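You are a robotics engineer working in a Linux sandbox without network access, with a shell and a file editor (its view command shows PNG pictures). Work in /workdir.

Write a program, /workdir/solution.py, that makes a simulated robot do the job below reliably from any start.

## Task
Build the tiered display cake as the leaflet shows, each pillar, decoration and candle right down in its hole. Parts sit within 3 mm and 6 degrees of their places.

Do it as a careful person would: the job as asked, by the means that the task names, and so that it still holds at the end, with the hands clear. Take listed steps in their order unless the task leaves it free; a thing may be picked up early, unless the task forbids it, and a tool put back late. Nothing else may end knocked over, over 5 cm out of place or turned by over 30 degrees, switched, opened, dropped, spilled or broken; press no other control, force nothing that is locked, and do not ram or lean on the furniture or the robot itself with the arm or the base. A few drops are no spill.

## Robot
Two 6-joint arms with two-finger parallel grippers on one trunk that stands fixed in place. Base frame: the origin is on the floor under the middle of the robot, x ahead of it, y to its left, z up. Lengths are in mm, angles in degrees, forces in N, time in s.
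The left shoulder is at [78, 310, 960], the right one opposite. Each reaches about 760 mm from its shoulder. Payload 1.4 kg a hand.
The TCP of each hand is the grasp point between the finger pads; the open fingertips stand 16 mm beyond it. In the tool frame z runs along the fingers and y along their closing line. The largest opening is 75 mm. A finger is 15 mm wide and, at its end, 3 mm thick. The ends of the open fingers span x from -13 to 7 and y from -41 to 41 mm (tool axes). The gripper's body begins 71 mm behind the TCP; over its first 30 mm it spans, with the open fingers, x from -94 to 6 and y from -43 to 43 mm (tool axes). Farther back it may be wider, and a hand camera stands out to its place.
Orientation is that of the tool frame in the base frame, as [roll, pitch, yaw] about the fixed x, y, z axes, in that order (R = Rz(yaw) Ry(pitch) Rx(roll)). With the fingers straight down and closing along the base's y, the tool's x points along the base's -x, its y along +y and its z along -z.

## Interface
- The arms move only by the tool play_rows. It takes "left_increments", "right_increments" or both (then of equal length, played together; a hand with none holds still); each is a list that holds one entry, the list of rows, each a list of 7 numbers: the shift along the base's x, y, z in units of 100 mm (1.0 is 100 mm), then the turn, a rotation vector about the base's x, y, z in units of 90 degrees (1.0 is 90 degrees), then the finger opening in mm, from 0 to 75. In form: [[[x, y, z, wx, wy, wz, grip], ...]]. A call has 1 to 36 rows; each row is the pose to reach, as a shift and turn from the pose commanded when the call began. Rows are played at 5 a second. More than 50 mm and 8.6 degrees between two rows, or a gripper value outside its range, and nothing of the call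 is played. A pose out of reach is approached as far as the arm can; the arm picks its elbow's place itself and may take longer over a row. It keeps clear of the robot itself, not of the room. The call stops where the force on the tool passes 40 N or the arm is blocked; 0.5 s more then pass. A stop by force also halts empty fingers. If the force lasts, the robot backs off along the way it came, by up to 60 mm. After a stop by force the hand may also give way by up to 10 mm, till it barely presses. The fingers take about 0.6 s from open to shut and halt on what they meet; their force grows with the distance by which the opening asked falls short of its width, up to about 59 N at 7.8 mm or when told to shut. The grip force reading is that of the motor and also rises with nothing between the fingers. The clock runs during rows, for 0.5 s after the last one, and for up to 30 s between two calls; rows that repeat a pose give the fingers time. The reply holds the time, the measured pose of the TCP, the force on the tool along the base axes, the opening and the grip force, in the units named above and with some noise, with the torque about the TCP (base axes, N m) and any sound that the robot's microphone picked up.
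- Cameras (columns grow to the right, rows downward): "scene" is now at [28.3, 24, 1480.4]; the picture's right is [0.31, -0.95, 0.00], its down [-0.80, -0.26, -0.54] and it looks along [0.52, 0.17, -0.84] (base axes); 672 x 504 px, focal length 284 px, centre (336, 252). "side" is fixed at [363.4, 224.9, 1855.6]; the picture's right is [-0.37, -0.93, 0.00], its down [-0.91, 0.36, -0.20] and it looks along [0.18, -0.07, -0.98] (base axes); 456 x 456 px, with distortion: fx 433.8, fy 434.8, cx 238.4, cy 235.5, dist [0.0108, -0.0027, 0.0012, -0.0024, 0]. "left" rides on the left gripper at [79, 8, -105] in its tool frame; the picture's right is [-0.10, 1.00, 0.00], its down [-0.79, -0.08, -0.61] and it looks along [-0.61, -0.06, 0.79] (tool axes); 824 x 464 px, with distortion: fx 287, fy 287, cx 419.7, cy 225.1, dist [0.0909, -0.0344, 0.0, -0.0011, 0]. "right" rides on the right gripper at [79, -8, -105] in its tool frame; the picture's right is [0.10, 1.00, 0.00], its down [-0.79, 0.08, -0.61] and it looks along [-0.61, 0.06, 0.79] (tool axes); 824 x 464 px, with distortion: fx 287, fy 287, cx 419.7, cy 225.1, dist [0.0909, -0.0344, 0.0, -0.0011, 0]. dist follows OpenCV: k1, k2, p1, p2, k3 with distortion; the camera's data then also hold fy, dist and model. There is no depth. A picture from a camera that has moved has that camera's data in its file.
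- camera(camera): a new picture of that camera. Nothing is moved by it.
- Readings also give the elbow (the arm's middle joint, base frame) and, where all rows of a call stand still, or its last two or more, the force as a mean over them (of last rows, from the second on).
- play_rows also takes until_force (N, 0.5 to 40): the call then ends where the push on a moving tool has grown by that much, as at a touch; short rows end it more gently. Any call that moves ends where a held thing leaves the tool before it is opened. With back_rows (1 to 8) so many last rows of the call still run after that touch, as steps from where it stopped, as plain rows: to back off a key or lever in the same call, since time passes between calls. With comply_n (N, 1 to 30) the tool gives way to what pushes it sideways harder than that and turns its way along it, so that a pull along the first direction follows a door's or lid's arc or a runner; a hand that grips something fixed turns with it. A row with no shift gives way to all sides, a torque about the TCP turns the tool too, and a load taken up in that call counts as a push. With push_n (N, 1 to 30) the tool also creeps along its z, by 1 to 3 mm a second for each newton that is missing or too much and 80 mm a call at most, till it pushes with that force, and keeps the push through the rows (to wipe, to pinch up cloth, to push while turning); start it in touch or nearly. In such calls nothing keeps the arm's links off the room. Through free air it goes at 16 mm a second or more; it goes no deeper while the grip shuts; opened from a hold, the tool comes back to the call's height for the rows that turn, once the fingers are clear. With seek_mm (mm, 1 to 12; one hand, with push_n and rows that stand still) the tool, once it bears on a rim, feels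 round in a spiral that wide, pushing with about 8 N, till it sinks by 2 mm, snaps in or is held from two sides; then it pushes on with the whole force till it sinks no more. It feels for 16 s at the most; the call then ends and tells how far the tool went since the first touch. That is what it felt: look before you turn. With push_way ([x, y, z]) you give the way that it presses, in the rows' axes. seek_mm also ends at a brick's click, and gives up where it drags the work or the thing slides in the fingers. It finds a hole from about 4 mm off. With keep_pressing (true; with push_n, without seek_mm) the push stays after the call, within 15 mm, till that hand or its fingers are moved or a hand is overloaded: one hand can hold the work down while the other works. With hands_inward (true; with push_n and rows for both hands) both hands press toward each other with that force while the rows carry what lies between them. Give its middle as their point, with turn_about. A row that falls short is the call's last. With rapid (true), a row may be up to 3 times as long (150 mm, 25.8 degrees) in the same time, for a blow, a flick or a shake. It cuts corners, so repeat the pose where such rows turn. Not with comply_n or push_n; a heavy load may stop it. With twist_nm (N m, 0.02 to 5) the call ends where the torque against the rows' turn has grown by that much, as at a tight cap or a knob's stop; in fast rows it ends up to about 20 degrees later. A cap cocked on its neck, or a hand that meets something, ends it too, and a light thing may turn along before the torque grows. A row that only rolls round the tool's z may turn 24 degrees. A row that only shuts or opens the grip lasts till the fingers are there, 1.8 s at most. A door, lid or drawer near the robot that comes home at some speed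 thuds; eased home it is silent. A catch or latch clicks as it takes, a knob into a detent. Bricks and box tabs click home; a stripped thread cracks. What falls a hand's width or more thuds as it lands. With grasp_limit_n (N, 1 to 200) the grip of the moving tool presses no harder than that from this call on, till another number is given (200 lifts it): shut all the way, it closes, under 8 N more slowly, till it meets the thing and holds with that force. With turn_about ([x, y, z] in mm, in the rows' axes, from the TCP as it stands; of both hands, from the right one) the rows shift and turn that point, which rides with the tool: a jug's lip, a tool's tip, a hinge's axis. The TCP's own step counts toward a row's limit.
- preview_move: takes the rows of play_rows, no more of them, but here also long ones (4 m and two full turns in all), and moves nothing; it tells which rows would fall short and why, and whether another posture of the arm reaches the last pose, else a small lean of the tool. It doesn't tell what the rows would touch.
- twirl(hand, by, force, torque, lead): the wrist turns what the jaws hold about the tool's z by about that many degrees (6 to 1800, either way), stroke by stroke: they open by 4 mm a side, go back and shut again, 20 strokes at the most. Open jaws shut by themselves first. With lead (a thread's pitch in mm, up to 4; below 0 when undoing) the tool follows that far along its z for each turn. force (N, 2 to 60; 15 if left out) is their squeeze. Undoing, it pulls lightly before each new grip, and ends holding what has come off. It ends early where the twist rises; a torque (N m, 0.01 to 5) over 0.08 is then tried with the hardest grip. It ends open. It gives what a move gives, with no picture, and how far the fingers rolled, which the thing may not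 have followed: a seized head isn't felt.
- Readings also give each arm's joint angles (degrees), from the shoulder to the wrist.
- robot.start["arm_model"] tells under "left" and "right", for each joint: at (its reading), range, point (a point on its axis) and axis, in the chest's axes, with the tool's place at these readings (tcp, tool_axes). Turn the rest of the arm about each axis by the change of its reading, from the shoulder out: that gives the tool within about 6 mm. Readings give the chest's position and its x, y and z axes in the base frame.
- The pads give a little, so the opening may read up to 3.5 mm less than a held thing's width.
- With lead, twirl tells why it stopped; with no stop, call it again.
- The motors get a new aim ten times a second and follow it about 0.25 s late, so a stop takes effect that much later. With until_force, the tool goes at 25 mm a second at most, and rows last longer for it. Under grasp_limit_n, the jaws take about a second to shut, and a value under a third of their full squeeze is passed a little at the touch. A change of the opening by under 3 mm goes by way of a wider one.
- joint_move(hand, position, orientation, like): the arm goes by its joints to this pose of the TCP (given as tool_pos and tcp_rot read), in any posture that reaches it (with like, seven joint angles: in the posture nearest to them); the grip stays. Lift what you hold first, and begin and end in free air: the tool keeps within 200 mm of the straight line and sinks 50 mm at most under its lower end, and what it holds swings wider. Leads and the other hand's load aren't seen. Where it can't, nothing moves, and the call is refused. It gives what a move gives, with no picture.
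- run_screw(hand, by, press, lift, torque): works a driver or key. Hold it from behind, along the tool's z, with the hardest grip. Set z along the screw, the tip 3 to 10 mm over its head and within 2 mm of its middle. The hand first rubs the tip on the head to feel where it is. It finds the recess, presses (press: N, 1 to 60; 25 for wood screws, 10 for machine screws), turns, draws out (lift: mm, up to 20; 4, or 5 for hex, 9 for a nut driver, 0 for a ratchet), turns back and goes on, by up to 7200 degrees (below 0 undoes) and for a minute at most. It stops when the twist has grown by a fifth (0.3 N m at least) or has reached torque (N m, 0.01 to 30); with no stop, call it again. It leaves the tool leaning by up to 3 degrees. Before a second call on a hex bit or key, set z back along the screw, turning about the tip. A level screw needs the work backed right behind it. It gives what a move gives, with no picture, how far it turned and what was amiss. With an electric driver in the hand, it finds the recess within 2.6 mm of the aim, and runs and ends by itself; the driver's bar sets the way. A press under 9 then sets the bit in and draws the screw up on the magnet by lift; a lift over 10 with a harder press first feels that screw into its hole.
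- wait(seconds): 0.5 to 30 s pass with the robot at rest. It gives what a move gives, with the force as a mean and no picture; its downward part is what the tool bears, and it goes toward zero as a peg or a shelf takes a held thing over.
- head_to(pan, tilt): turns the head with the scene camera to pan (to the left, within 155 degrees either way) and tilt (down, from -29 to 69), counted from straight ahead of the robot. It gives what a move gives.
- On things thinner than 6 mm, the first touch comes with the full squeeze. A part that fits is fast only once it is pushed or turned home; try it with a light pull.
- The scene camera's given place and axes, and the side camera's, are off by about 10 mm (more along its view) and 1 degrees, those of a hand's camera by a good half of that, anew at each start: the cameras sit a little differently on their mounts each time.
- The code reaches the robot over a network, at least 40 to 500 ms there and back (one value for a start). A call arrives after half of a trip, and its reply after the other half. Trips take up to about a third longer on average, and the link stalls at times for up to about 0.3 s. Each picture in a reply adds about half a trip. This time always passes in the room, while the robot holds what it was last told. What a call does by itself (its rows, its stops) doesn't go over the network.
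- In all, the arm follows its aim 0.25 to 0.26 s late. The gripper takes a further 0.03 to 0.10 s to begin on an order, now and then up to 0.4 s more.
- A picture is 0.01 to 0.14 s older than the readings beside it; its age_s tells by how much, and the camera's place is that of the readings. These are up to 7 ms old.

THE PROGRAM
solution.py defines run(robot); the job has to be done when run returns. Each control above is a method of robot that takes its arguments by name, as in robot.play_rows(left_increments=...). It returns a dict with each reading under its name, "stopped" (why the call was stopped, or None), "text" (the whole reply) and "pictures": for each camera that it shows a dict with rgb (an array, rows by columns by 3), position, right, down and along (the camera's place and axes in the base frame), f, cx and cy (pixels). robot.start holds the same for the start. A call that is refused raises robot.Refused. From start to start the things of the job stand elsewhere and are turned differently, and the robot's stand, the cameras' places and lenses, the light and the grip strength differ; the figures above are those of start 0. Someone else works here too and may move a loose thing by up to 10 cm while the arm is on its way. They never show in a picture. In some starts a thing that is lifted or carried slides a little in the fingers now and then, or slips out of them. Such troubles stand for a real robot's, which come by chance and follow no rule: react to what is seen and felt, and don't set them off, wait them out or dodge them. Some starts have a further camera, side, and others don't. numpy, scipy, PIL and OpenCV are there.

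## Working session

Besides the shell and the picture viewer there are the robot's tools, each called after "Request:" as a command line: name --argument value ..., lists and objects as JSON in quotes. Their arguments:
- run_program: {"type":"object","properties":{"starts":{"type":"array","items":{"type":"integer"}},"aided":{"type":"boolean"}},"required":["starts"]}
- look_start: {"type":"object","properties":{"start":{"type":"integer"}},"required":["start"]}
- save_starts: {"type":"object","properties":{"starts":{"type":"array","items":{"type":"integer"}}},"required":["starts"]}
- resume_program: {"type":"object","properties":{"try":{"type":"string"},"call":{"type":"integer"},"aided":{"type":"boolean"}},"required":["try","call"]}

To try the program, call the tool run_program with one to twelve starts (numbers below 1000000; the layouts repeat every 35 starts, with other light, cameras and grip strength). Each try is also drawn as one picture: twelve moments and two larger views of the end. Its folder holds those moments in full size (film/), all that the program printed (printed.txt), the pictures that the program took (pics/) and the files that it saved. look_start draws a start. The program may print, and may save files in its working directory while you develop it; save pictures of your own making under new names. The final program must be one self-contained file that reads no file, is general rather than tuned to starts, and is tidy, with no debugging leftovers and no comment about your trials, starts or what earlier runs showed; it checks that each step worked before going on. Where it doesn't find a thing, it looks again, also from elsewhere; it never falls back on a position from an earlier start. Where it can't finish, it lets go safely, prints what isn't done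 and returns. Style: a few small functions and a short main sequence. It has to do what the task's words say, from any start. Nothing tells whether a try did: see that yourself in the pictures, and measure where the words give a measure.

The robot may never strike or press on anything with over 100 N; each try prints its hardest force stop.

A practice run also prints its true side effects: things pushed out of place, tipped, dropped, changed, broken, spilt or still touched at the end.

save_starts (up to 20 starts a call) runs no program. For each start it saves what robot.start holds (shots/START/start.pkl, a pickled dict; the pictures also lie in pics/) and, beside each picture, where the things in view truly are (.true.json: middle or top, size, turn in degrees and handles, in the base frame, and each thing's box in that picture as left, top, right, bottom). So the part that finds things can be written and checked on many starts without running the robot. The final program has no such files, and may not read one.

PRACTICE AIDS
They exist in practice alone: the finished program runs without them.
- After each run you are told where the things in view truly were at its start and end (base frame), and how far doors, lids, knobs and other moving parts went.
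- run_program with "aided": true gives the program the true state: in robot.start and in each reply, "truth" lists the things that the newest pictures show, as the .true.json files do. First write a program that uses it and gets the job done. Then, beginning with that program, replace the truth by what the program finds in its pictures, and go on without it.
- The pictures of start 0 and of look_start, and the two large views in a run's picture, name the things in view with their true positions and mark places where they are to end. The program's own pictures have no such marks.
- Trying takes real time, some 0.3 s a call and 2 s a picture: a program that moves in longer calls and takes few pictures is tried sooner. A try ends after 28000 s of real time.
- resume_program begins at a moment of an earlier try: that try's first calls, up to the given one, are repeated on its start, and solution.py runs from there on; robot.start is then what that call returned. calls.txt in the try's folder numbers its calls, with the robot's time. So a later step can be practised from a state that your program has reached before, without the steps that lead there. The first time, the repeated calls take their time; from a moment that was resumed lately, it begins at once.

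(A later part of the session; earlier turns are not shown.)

Request:
run_program --starts '[136,137,103,104,105,106,107,108,109,110,111,112]'

```text
start 136: the program ran to its end; ended at 2279 s after 839 calls; force stops 0; side effects: none; picture: runs/042_start136/film.png
truly, at the start (base frame, mm): large cake tier middle [593.0, 166.0, 781.0], turned -93.0 degrees; cake pillar middle [480.0, 552.0, 796.0], turned -88.0 degrees; sugar rose middle [424.0, 550.0, 781.0], turned -88.0 degrees; candle holder middle [467.0, -274.0, 765.0], turned -89.0 degrees; cake candle middle [523.0, -273.0, 780.0], turned -89.0 degrees; cake pillar middle [482.0, 502.0, 796.0], turned -88.0 degrees; sugar rose middle [426.0, 500.0, 781.0], turned -88.0 degrees; candle holder middle [466.0, -224.0, 765.0], turned -89.0 degrees; cake candle middle [522.0, -223.0, 780.0], turned -89.0 degrees; cake pillar middle [484.0, 452.0, 796.0], turned -88.0 degrees; sugar rose middle [428.0, 450.0, 781.0], turned -88.0 degrees; candle holder middle [466.0, -174.0, 765.0], turned -89.0 degrees; cake candle middle [522.0, -173.0, 780.0], turned -89.0 degrees; cake pillar middle [485.0, 402.0, 796.0], turned -88.0 degrees; sugar rose middle [429.0, 400.0, 781.0], turned -88.0 degrees; candle holder middle [465.0, -124.0, 765.0], turned -89.0 degrees
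truly, at the end (base frame, mm): large cake tier middle [616.0, 150.0, 781.0], turned -99.0 degrees; cake pillar middle [589.0, 189.0, 836.0], turned -146.0 degrees; sugar rose middle [691.0, 139.0, 821.0], turned -137.0 degrees; candle holder middle [574.0, 158.0, 940.0], turned -104.0 degrees; cake candle middle [574.0, 158.0, 977.0], turned -78.0 degrees; cake pillar middle [578.0, 123.0, 836.0], turned -167.0 degrees; sugar rose middle [604.0, 76.0, 821.0], turned 132.0 degrees; candle holder middle [624.0, 193.0, 940.0], turned -131.0 degrees; cake candle middle [609.0, 110.0, 977.0], turned -21.0 degrees; cake pillar middle [653.0, 178.0, 836.0], turned -159.0 degrees; sugar rose middle [627.0, 225.0, 821.0], turned -48.0 degrees; candle holder middle [609.0, 109.0, 940.0], turned -24.0 degrees; cake candle middle [624.0, 193.0, 977.0], turned -131.0 degrees; cake pillar middle [643.0, 113.0, 836.0], turned -160.0 degrees; sugar rose middle [541.0, 163.0, 821.0], turned -129.0 degrees; candle holder middle [659.0, 144.0, 940.0], turned -55.0 degrees

start 137: the program ran to its end; ended at 2223 s after 826 calls; force stops 0; side effects: none; picture: runs/042_start137/film.png
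truly, at the start (base frame, mm): large cake tier middle [607.0, 170.0, 781.0], turned -83.0 degrees; cake pillar middle [554.0, 600.0, 796.0], turned -92.0 degrees; sugar rose middle [498.0, 602.0, 781.0], turned -92.0 degrees; candle holder middle [476.0, -238.0, 765.0], turned -77.0 degrees; cake candle middle [531.0, -225.0, 780.0], turned -77.0 degrees; cake pillar middle [552.0, 550.0, 796.0], turned -92.0 degrees; sugar rose middle [496.0, 552.0, 781.0], turned -92.0 degrees; candle holder middle [465.0, -189.0, 765.0], turned -77.0 degrees; cake candle middle [520.0, -176.0, 780.0], turned -77.0 degrees; cake pillar middle [550.0, 500.0, 796.0], turned -92.0 degrees; sugar rose middle [494.0, 502.0, 781.0], turned -92.0 degrees; candle holder middle [454.0, -140.0, 765.0], turned -77.0 degrees; cake candle middle [509.0, -128.0, 780.0], turned -77.0 degrees; cake pillar middle [548.0, 450.0, 796.0], turned -92.0 degrees; sugar rose middle [492.0, 452.0, 781.0], turned -92.0 degrees; candle holder middle [443.0, -91.0, 765.0], turned -77.0 degrees
truly, at the end (base frame, mm): large cake tier middle [608.0, 165.0, 781.0], turned -75.0 degrees; cake pillar middle [567.0, 188.0, 836.0], turned -136.0 degrees; sugar rose middle [587.0, 238.0, 821.0], turned -151.0 degrees; candle holder middle [567.0, 153.0, 940.0], turned -14.0 degrees; cake candle middle [568.0, 154.0, 977.0], turned -56.0 degrees; cake pillar middle [585.0, 125.0, 836.0], turned -148.0 degrees; sugar rose middle [680.0, 185.0, 821.0], turned -127.0 degrees; candle holder middle [597.0, 206.0, 940.0], turned -105.0 degrees; cake candle middle [597.0, 206.0, 977.0], turned -108.0 degrees; cake pillar middle [631.0, 205.0, 836.0], turned -136.0 degrees; sugar rose middle [627.0, 92.0, 821.0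], turned 157.0 degrees; candle holder middle [620.0, 124.0, 940.0], turned 7.0 degrees; cake candle middle [620.0, 125.0, 977.0], turned -113.0 degrees; cake pillar middle [648.0, 142.0, 836.0], turned -143.0 degrees; sugar rose middle [535.0, 145.0, 821.0], turned -127.0 degrees; candle holder middle [650.0, 177.0, 940.0], turned -29.0 degrees

start 103: the program ran to its end; ended at 2117 s after 824 calls; force stops 0; side effects: none; picture: runs/042_start103/film.png
truly, at the start (base frame, mm): large cake tier middle [574.0, 156.0, 781.0], turned -86.0 degrees; cake pillar middle [558.0, 549.0, 796.0], turned -91.0 degrees; sugar rose middle [502.0, 550.0, 781.0], turned -91.0 degrees; candle holder middle [475.0, -259.0, 765.0], turned -89.0 degrees; cake candle middle [531.0, -258.0, 780.0], turned -89.0 degrees; cake pillar middle [558.0, 499.0, 796.0], turned -91.0 degrees; sugar rose middle [502.0, 500.0, 781.0], turned -91.0 degrees; candle holder middle [474.0, -209.0, 765.0], turned -89.0 degrees; cake candle middle [530.0, -208.0, 780.0], turned -89.0 degrees; cake pillar middle [557.0, 449.0, 796.0], turned -91.0 degrees; sugar rose middle [501.0, 450.0, 781.0], turned -91.0 degrees; candle holder middle [473.0, -159.0, 765.0], turned -89.0 degrees; cake candle middle [529.0, -158.0, 780.0], turned -89.0 degrees; cake pillar middle [556.0, 399.0, 796.0], turned -91.0 degrees; sugar rose middle [500.0, 400.0, 781.0], turned -91.0 degrees; candle holder middle [472.0, -109.0, 765.0], turned -89.0 degrees
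truly, at the end (base frame, mm): large cake tier middle [586.0, 152.0, 781.0], turned -89.0 degrees; cake pillar middle [553.0, 185.0, 836.0], turned -135.0 degrees; sugar rose middle [662.0, 153.0, 821.0], turned 173.0 degrees; candle holder middle [544.0, 152.0, 940.0], turned -89.0 degrees; cake candle middle [588.0, 110.0, 977.0], turned -18.0 degrees; cake pillar middle [554.0, 119.0, 836.0], turned -173.0 degrees; sugar rose middle [587.0, 77.0, 821.0], turned 149.0 degrees; candle holder middle [587.0, 195.0, 940.0], turned -132.0 degrees; cake candle middle [545.0, 152.0, 977.0], turned -98.0 degrees; cake pillar middle [619.0, 186.0, 836.0], turned -158.0 degrees; sugar rose middle [585.0, 228.0, 821.0], turned -179.0 degrees; candle holder middle [588.0, 110.0, 940.0], turned -14.0 degrees; cake candle middle [630.0, 154.0, 977.0], turned -115.0 degrees; cake pillar middle [620.0, 120.0, 836.0], turned -166.0 degrees; sugar rose middle [511.0, 152.0, 821.0], turned -128.0 degrees; candle holder middle [630.0, 154.0, 940.0], turned -44.0 degrees
Mishap: the small tier is out of reach
Mishap: the candle was not seen well over its place

start 104: the program ran to its end; ended at 1869 s after 778 calls; force stops 0; side effects: none; picture: runs/042_start104/film.png
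truly, at the start (base frame, mm): large cake tier middle [604.0, 164.0, 781.0], turned -97.0 degrees; cake pillar middle [439.0, 564.0, 796.0], turned -85.0 degrees; sugar rose middle [384.0, 559.0, 781.0], turned -85.0 degrees; candle holder middle [410.0, -211.0, 765.0], turned -95.0 degrees; cake candle middle [465.0, -216.0, 780.0], turned -95.0 degrees; cake pillar middle [444.0, 515.0, 796.0], turned -85.0 degrees; sugar rose middle [388.0, 509.0, 781.0], turned -85.0 degrees; candle holder middle [414.0, -161.0, 765.0], turned -95.0 degrees; cake candle middle [470.0, -166.0, 780.0], turned -95.0 degrees; cake pillar middle [448.0, 465.0, 796.0], turned -85.0 degrees; sugar rose middle [393.0, 460.0, 781.0], turned -85.0 degrees; candle holder middle [418.0, -112.0, 765.0], turned -95.0 degrees; cake candle middle [474.0, -117.0, 780.0], turned -95.0 degrees; cake pillar middle [453.0, 415.0, 796.0], turned -85.0 degrees; sugar rose middle [397.0, 410.0, 781.0], turned -85.0 degrees; candle holder middle [423.0, -62.0, 765.0], turned -95.0 degrees
truly, at the end (base frame, mm): large cake tier middle [609.0, 163.0, 781.0], turned -96.0 degrees; cake pillar middle [579.0, 199.0, 836.0], turned -133.0 degrees; sugar rose middle [683.0, 154.0, 821.0], turned -133.0 degrees; candle holder middle [604.0, 120.0, 940.0], turned -27.0 degrees; cake candle middle [604.0, 120.0, 977.0], turned -21.0 degrees; cake pillar middle [572.0, 133.0, 836.0], turned -162.0 degrees; sugar rose middle [600.0, 87.0, 821.0], turned 135.0 degrees; candle holder middle [566.0, 167.0, 940.0], turned -51.0 degrees; cake candle middle [613.0, 204.0, 977.0], turned -127.0 degrees; cake pillar middle [644.0, 192.0, 836.0], turned -148.0 degrees; sugar rose middle [616.0, 238.0, 821.0],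 turned -45.0 degrees; candle holder middle [614.0, 205.0, 940.0], turned -137.0 degrees; cake candle middle [651.0, 158.0, 977.0], turned -81.0 degrees; cake pillar middle [637.0, 127.0, 836.0], turned -157.0 degrees; sugar rose middle [533.0, 170.0, 821.0], turned -126.0 degrees; candle holder middle [652.0, 158.0, 940.0], turned -57.0 degrees

start 105: the program ran to its end; ended at 2101 s after 812 calls; force stops 0; side effects: none; picture: runs/042_start105/film.png
truly, at the start (base frame, mm): large cake tier middle [548.0, 180.0, 781.0], turned -94.0 degrees; cake pillar middle [504.0, 609.0, 796.0], turned -92.0 degrees; sugar rose middle [448.0, 611.0, 781.0], turned -92.0 degrees; candle holder middle [478.0, -231.0, 765.0], turned -91.0 degrees; cake candle middle [534.0, -232.0, 780.0], turned -91.0 degrees; cake pillar middle [503.0, 559.0, 796.0], turned -92.0 degrees; sugar rose middle [447.0, 561.0, 781.0], turned -92.0 degrees; candle holder middle [479.0, -181.0, 765.0], turned -91.0 degrees; cake candle middle [535.0, -182.0, 780.0], turned -91.0 degrees; cake pillar middle [501.0, 509.0, 796.0], turned -92.0 degrees; sugar rose middle [445.0, 511.0, 781.0], turned -92.0 degrees; candle holder middle [480.0, -131.0, 765.0], turned -91.0 degrees; cake candle middle [536.0, -132.0, 780.0], turned -91.0 degrees; cake pillar middle [500.0, 459.0, 796.0], turned -92.0 degrees; sugar rose middle [444.0, 461.0, 781.0], turned -92.0 degrees; candle holder middle [481.0, -81.0, 765.0], turned -91.0 degrees
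truly, at the end (base frame, mm): large cake tier middle [567.0, 183.0, 781.0], turned -98.0 degrees; cake pillar middle [538.0, 220.0, 836.0], turned -148.0 degrees; sugar rose middle [577.0, 257.0, 821.0], turned 172.0 degrees; candle holder middle [525.0, 188.0, 940.0], turned -48.0 degrees; cake candle middle [525.0, 188.0, 977.0], turned -71.0 degrees; cake pillar middle [529.0, 155.0, 836.0], turned -169.0 degrees; sugar rose middle [641.0, 172.0, 821.0], turned -150.0 degrees; candle holder middle [561.0, 140.0, 940.0], turned -23.0 degrees; cake candle middle [560.0, 140.0, 977.0], turned -24.0 degrees; cake pillar middle [604.0, 211.0, 836.0], turned -146.0 degrees; sugar rose middle [555.0, 108.0, 821.0], turned 140.0 degrees; candle holder middle [573.0, 225.0, 940.0], turned -136.0 degrees; cake candle middle [573.0, 225.0, 977.0], turned -134.0 degrees; cake pillar middle [594.0, 145.0, 836.0], turned -162.0 degrees; sugar rose middle [491.0, 194.0, 821.0], turned -135.0 degrees; candle holder middle [610.0, 176.0, 940.0], turned -58.0 degrees

start 106: the program ran to its end; ended at 1828 s after 788 calls; force stops 0; side effects: none; picture: runs/042_start106/film.png
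truly, at the start (base frame, mm): large cake tier middle [583.0, 167.0, 781.0], turned -95.0 degrees; cake pillar middle [486.0, 543.0, 796.0], turned -88.0 degrees; sugar rose middle [430.0, 541.0, 781.0], turned -88.0 degrees; candle holder middle [464.0, -245.0, 765.0], turned -91.0 degrees; cake candle middle [520.0, -246.0, 780.0], turned -91.0 degrees; cake pillar middle [488.0, 493.0, 796.0], turned -88.0 degrees; sugar rose middle [432.0, 491.0, 781.0], turned -88.0 degrees; candle holder middle [465.0, -195.0, 765.0], turned -91.0 degrees; cake candle middle [521.0, -196.0, 780.0], turned -91.0 degrees; cake pillar middle [490.0, 443.0, 796.0], turned -88.0 degrees; sugar rose middle [434.0, 441.0, 781.0], turned -88.0 degrees; candle holder middle [466.0, -145.0, 765.0], turned -91.0 degrees; cake candle middle [522.0, -146.0, 780.0], turned -91.0 degrees; cake pillar middle [491.0, 393.0, 796.0], turned -88.0 degrees; sugar rose middle [435.0, 391.0, 781.0], turned -88.0 degrees; candle holder middle [467.0, -95.0, 765.0], turned -91.0 degrees
truly, at the end (base frame, mm): large cake tier middle [587.0, 162.0, 781.0], turned -92.0 degrees; cake pillar middle [555.0, 196.0, 836.0], turned -141.0 degrees; sugar rose middle [663.0, 160.0, 821.0], turned -130.0 degrees; candle holder middle [545.0, 163.0, 940.0], turned -40.0 degrees; cake candle middle [545.0, 163.0, 977.0], turned -85.0 degrees; cake pillar middle [553.0, 130.0, 836.0], turned -167.0 degrees; sugar rose middle [584.0, 86.0, 821.0], turned 140.0 degrees; candle holder middle [588.0, 205.0, 940.0], turned -123.0 degrees; cake candle middle [587.0, 120.0, 977.0], turned -17.0 degrees; cake pillar middle [621.0, 194.0, 836.0], turned -154.0 degrees; sugar rose middle [589.0, 238.0, 821.0],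 turned -40.0 degrees; candle holder middle [587.0, 119.0, 940.0], turned -21.0 degrees; cake candle middle [587.0, 205.0, 977.0], turned -123.0 degrees; cake pillar middle [619.0, 128.0, 836.0], turned -161.0 degrees; sugar rose middle [511.0, 164.0, 821.0], turned -130.0 degrees; candle holder middle [630.0, 161.0, 940.0], turned -46.0 degrees

start 107: the program ran to its end; ended at 2091 s after 845 calls; force stops 0; side effects: none; picture: runs/042_start107/film.png
truly, at the start (base frame, mm): large cake tier middle [562.0, 173.0, 781.0], turned -94.0 degrees; cake pillar middle [455.0, 580.0, 796.0], turned -96.0 degrees; sugar rose middle [400.0, 586.0, 781.0], turned -96.0 degrees; candle holder middle [446.0, -271.0, 765.0], turned -86.0 degrees; cake candle middle [502.0, -266.0, 780.0], turned -86.0 degrees; cake pillar middle [450.0, 530.0, 796.0], turned -96.0 degrees; sugar rose middle [394.0, 536.0, 781.0], turned -96.0 degrees; candle holder middle [442.0, -221.0, 765.0], turned -86.0 degrees; cake candle middle [498.0, -217.0, 780.0], turned -86.0 degrees; cake pillar middle [445.0, 480.0, 796.0], turned -96.0 degrees; sugar rose middle [389.0, 486.0, 781.0], turned -96.0 degrees; candle holder middle [439.0, -171.0, 765.0], turned -86.0 degrees; cake candle middle [495.0, -167.0, 780.0], turned -86.0 degrees; cake pillar middle [439.0, 431.0, 796.0], turned -96.0 degrees; sugar rose middle [384.0, 437.0, 781.0], turned -96.0 degrees; candle holder middle [435.0, -121.0, 765.0], turned -86.0 degrees
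truly, at the end (base frame, mm): large cake tier middle [567.0, 158.0, 781.0], turned -97.0 degrees; cake pillar middle [537.0, 195.0, 836.0], turned -150.0 degrees; sugar rose middle [641.0, 150.0, 821.0], turned -148.0 degrees; candle holder middle [524.0, 163.0, 940.0], turned -37.0 degrees; cake candle middle [562.0, 116.0, 977.0], turned -6.0 degrees; cake pillar middle [530.0, 130.0, 836.0], turned -158.0 degrees; sugar rose middle [558.0, 84.0, 821.0], turned 128.0 degrees; candle holder middle [562.0, 116.0, 940.0], turned -11.0 degrees; cake candle middle [525.0, 163.0, 977.0], turned -46.0 degrees; cake pillar middle [603.0, 187.0, 836.0], turned -149.0 degrees; sugar rose middle [575.0, 233.0, 821.0], turned 174.0 degrees; candle holder middle [572.0, 201.0, 940.0], turned -133.0 degrees; cake candle middle [571.0, 201.0, 977.0], turned -123.0 degrees; cake pillar middle [595.0, 122.0, 836.0], turned -155.0 degrees; sugar rose middle [491.0, 168.0, 821.0], turned -142.0 degrees; candle holder middle [610.0, 154.0, 940.0], turned -51.0 degrees

start 108: the program ran to its end; ended at 2220 s after 818 calls; force stops 0; side effects: none; picture: runs/042_start108/film.png
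truly, at the start (base frame, mm): large cake tier middle [562.0, 197.0, 781.0], turned -88.0 degrees; cake pillar middle [447.0, 606.0, 796.0], turned -72.0 degrees; sugar rose middle [394.0, 589.0, 781.0], turned -72.0 degrees; candle holder middle [461.0, -176.0, 765.0], turned -88.0 degrees; cake candle middle [517.0, -174.0, 780.0], turned -88.0 degrees; cake pillar middle [462.0, 558.0, 796.0], turned -72.0 degrees; sugar rose middle [409.0, 541.0, 781.0], turned -72.0 degrees; candle holder middle [459.0, -126.0, 765.0], turned -88.0 degrees; cake candle middle [515.0, -124.0, 780.0], turned -88.0 degrees; cake pillar middle [477.0, 511.0, 796.0], turned -72.0 degrees; sugar rose middle [424.0, 494.0, 781.0], turned -72.0 degrees; candle holder middle [457.0, -76.0, 765.0], turned -88.0 degrees; cake candle middle [513.0, -74.0, 780.0], turned -88.0 degrees; cake pillar middle [493.0, 463.0, 796.0], turned -72.0 degrees; sugar rose middle [439.0, 446.0, 781.0], turned -72.0 degrees; candle holder middle [455.0, -26.0, 765.0], turned -88.0 degrees
truly, at the end (base frame, mm): large cake tier middle [562.0, 186.0, 781.0], turned -85.0 degrees; cake pillar middle [526.0, 216.0, 836.0], turned -124.0 degrees; sugar rose middle [637.0, 192.0, 821.0], turned -125.0 degrees; candle holder middle [566.0, 144.0, 940.0], turned -10.0 degrees; cake candle middle [558.0, 229.0, 977.0], turned -111.0 degrees; cake pillar middle [532.0, 151.0, 836.0], turned -158.0 degrees; sugar rose middle [567.0, 111.0, 821.0], turned 146.0 degrees; candle holder middle [519.0, 184.0, 940.0], turned -40.0 degrees; cake candle middle [566.0, 145.0, 977.0], turned -122.0 degrees; cake pillar middle [592.0, 222.0, 836.0], turned -141.0 degrees; sugar rose middle [555.0, 261.0, 821.0],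 turned -34.0 degrees; candle holder middle [559.0, 229.0, 940.0], turned -126.0 degrees; cake candle middle [605.0, 191.0, 977.0], turned -70.0 degrees; cake pillar middle [597.0, 156.0, 836.0], turned -157.0 degrees; sugar rose middle [486.0, 180.0, 821.0], turned -116.0 degrees; candle holder middle [605.0, 191.0, 940.0], turned -41.0 degrees

start 109: the program ran to its end; ended at 1953 s after 777 calls; force stops 0; side effects: none; picture: runs/042_start109/film.png
truly, at the start (base frame, mm): large cake tier middle [540.0, 197.0, 781.0], turned -89.0 degrees; cake pillar middle [449.0, 560.0, 796.0], turned -89.0 degrees; sugar rose middle [393.0, 559.0, 781.0], turned -89.0 degrees; candle holder middle [462.0, -255.0, 765.0], turned -91.0 degrees; cake candle middle [518.0, -256.0, 780.0], turned -91.0 degrees; cake pillar middle [450.0, 510.0, 796.0], turned -89.0 degrees; sugar rose middle [394.0, 509.0, 781.0], turned -89.0 degrees; candle holder middle [463.0, -205.0, 765.0], turned -91.0 degrees; cake candle middle [519.0, -206.0, 780.0], turned -91.0 degrees; cake pillar middle [450.0, 460.0, 796.0], turned -89.0 degrees; sugar rose middle [394.0, 459.0, 781.0], turned -89.0 degrees; candle holder middle [463.0, -155.0, 765.0], turned -91.0 degrees; cake candle middle [519.0, -156.0, 780.0], turned -91.0 degrees; cake pillar middle [451.0, 410.0, 796.0], turned -89.0 degrees; sugar rose middle [395.0, 409.0, 781.0], turned -89.0 degrees; candle holder middle [464.0, -105.0, 765.0], turned -91.0 degrees
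truly, at the end (base frame, mm): large cake tier middle [536.0, 210.0, 781.0], turned -94.0 degrees; cake pillar middle [505.0, 245.0, 836.0], turned -139.0 degrees; candle holder middle [494.0, 212.0, 940.0], turned -45.0 degrees; cake candle middle [533.0, 167.0, 977.0], turned -13.0 degrees; cake pillar middle [501.0, 179.0, 836.0], turned -169.0 degrees; sugar rose middle [530.0, 134.0, 821.0], turned 138.0 degrees; candle holder middle [534.0, 167.0, 940.0], turned -18.0 degrees; cake candle middle [493.0, 213.0, 977.0], turned -49.0 degrees; cake pillar middle [571.0, 240.0, 836.0], turned -160.0 degrees; sugar rose middle [541.0, 285.0, 821.0], turned -42.0 degrees; candle holder middle [539.0, 252.0, 940.0], turned -135.0 degrees; cake candle middle [539.0, 251.0, 977.0], turned -133.0 degrees; cake pillar middle [566.0, 174.0, 836.0], turned -169.0 degrees; sugar rose middle [461.0, 215.0, 821.0], turned -131.0 degrees; candle holder middle [579.0, 206.0, 940.0], turned -49.0 degrees; cake candle middle [579.0, 207.0, 977.0], turned -49.0 degrees
Mishap: the right hand found no free way

start 110: the program ran to its end; ended at 1961 s after 821 calls; force stops 0; side effects: none; picture: runs/042_start110/film.png
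truly, at the start (base frame, mm): large cake tier middle [600.0, 196.0, 781.0], turned -90.0 degrees; cake pillar middle [486.0, 607.0, 796.0], turned -86.0 degrees; sugar rose middle [430.0, 603.0, 781.0], turned -86.0 degrees; candle holder middle [417.0, -243.0, 765.0], turned -103.0 degrees; cake candle middle [472.0, -256.0, 780.0], turned -103.0 degrees; cake pillar middle [490.0, 557.0, 796.0], turned -86.0 degrees; sugar rose middle [434.0, 553.0, 781.0], turned -86.0 degrees; candle holder middle [429.0, -194.0, 765.0], turned -103.0 degrees; cake candle middle [483.0, -207.0, 780.0], turned -103.0 degrees; cake pillar middle [493.0, 507.0, 796.0], turned -86.0 degrees; sugar rose middle [437.0, 503.0, 781.0], turned -86.0 degrees; candle holder middle [440.0, -145.0, 765.0], turned -103.0 degrees; cake candle middle [495.0, -158.0, 780.0], turned -103.0 degrees; cake pillar middle [497.0, 457.0, 796.0], turned -86.0 degrees; sugar rose middle [441.0, 453.0, 781.0], turned -86.0 degrees; candle holder middle [452.0, -97.0, 765.0], turned -103.0 degrees
truly, at the end (base frame, mm): large cake tier middle [589.0, 205.0, 781.0], turned -87.0 degrees; cake pillar middle [554.0, 236.0, 836.0], turned -138.0 degrees; sugar rose middle [664.0, 208.0, 821.0], turned -133.0 degrees; candle holder middle [587.0, 248.0, 940.0], turned -123.0 degrees; cake candle middle [590.0, 163.0, 977.0], turned -13.0 degrees; cake pillar middle [557.0, 171.0, 836.0], turned -151.0 degrees; sugar rose middle [592.0, 129.0, 821.0], turned 144.0 degrees; candle holder middle [591.0, 163.0, 940.0], turned -28.0 degrees; cake candle middle [547.0, 203.0, 977.0], turned -58.0 degrees; cake pillar middle [620.0, 239.0, 836.0], turned -144.0 degrees; sugar rose middle [584.0, 280.0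, 821.0], turned -36.0 degrees; candle holder middle [546.0, 203.0, 940.0], turned -56.0 degrees; cake candle middle [632.0, 208.0, 977.0], turned -110.0 degrees; cake pillar middle [622.0, 173.0, 836.0], turned -152.0 degrees; sugar rose middle [512.0, 201.0, 821.0], turned -124.0 degrees; candle holder middle [632.0, 208.0, 940.0], turned -58.0 degrees
Mishap: the pink tier is not where it was

start 111: the program ran to its end; ended at 2168 s after 792 calls; force stops 0; side effects: none; picture: runs/042_start111/film.png
truly, at the start (base frame, mm): large cake tier middle [607.0, 187.0, 781.0], turned -88.0 degrees; cake pillar middle [452.0, 592.0, 796.0], turned -90.0 degrees; sugar rose middle [396.0, 591.0, 781.0], turned -90.0 degrees; candle holder middle [441.0, -240.0, 765.0], turned -97.0 degrees; cake candle middle [497.0, -246.0, 780.0], turned -97.0 degrees; cake pillar middle [453.0, 542.0, 796.0], turned -90.0 degrees; sugar rose middle [397.0, 541.0, 781.0], turned -90.0 degrees; candle holder middle [447.0, -190.0, 765.0], turned -97.0 degrees; cake candle middle [503.0, -197.0, 780.0], turned -97.0 degrees; cake pillar middle [453.0, 492.0, 796.0], turned -90.0 degrees; sugar rose middle [397.0, 491.0, 781.0], turned -90.0 degrees; candle holder middle [453.0, -140.0, 765.0], turned -97.0 degrees; cake candle middle [509.0, -147.0, 780.0], turned -97.0 degrees; cake pillar middle [453.0, 442.0, 796.0], turned -90.0 degrees; sugar rose middle [397.0, 441.0, 781.0], turned -90.0 degrees; candle holder middle [459.0, -91.0, 765.0], turned -97.0 degrees
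truly, at the end (base frame, mm): large cake tier middle [616.0, 175.0, 781.0], turned -88.0 degrees; cake pillar middle [581.0, 206.0, 836.0], turned -146.0 degrees; sugar rose middle [691.0, 178.0, 821.0], turned -125.0 degrees; candle holder middle [573.0, 173.0, 940.0], turned -42.0 degrees; cake candle middle [618.0, 132.0, 977.0], turned -14.0 degrees; cake pillar middle [584.0, 141.0, 836.0], turned -164.0 degrees; sugar rose middle [619.0, 100.0, 821.0], turned 145.0 degrees; candle holder middle [614.0, 218.0, 940.0], turned -132.0 degrees; cake candle middle [614.0, 217.0, 977.0], turned -125.0 degrees; cake pillar middle [647.0, 209.0, 836.0], turned -148.0 degrees; sugar rose middle [612.0, 251.0, 821.0], turned 161.0 degrees; candle holder middle [618.0, 132.0, 940.0], turned -29.0 degrees; cake candle middle [659.0, 178.0, 977.0], turned -111.0 degrees; cake pillar middle [650.0, 144.0, 836.0], turned -158.0 degrees; sugar rose middle [539.0, 172.0, 821.0], turned -131.0 degrees; candle holder middle [659.0, 177.0, 940.0], turned -42.0 degrees

start 112: the program ran to its end; ended at 1834 s after 758 calls; force stops 0; side effects: none; picture: runs/042_start112/film.png
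truly, at the start (base frame, mm): large cake tier middle [565.0, 170.0, 781.0], turned -90.0 degrees; cake pillar middle [456.0, 571.0, 796.0], turned -73.0 degrees; sugar rose middle [402.0, 555.0, 781.0], turned -73.0 degrees; candle holder middle [423.0, -213.0, 765.0], turned -99.0 degrees; cake candle middle [479.0, -222.0, 780.0], turned -99.0 degrees; cake pillar middle [470.0, 523.0, 796.0], turned -73.0 degrees; sugar rose middle [416.0, 507.0, 781.0], turned -73.0 degrees; candle holder middle [431.0, -164.0, 765.0], turned -99.0 degrees; cake candle middle [487.0, -172.0, 780.0], turned -99.0 degrees; cake pillar middle [484.0, 475.0, 796.0], turned -73.0 degrees; sugar rose middle [431.0, 460.0, 781.0], turned -73.0 degrees; candle holder middle [439.0, -114.0, 765.0], turned -99.0 degrees; cake candle middle [494.0, -123.0, 780.0], turned -99.0 degrees; cake pillar middle [499.0, 428.0, 796.0], turned -73.0 degrees; sugar rose middle [445.0, 412.0, 781.0], turned -73.0 degrees; candle holder middle [447.0, -65.0, 765.0], turned -99.0 degrees
truly, at the end (base frame, mm): large cake tier middle [569.0, 171.0, 781.0], turned -89.0 degrees; cake pillar middle [535.0, 203.0, 836.0], turned -118.0 degrees; candle holder middle [527.0, 170.0, 940.0], turned -43.0 degrees; cake candle middle [571.0, 128.0, 977.0], turned -21.0 degrees; cake pillar middle [536.0, 137.0, 836.0], turned -156.0 degrees; sugar rose middle [570.0, 95.0, 821.0], turned 142.0 degrees; candle holder middle [571.0, 128.0, 940.0], turned -30.0 degrees; cake candle middle [568.0, 213.0, 977.0], turned -124.0 degrees; cake pillar middle [601.0, 204.0, 836.0], turned -148.0 degrees; sugar rose middle [493.0, 169.0, 821.0], turned -120.0 degrees; candle holder middle [568.0, 214.0, 940.0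], turned -133.0 degrees; cake candle middle [612.0, 172.0, 977.0], turned -73.0 degrees; cake pillar middle [602.0, 139.0, 836.0], turned -160.0 degrees; sugar rose middle [567.0, 246.0, 821.0], turned 40.0 degrees; candle holder middle [612.0, 172.0, 940.0], turned -43.0 degrees; cake candle middle [527.0, 169.0, 977.0], turned -45.0 degrees
```

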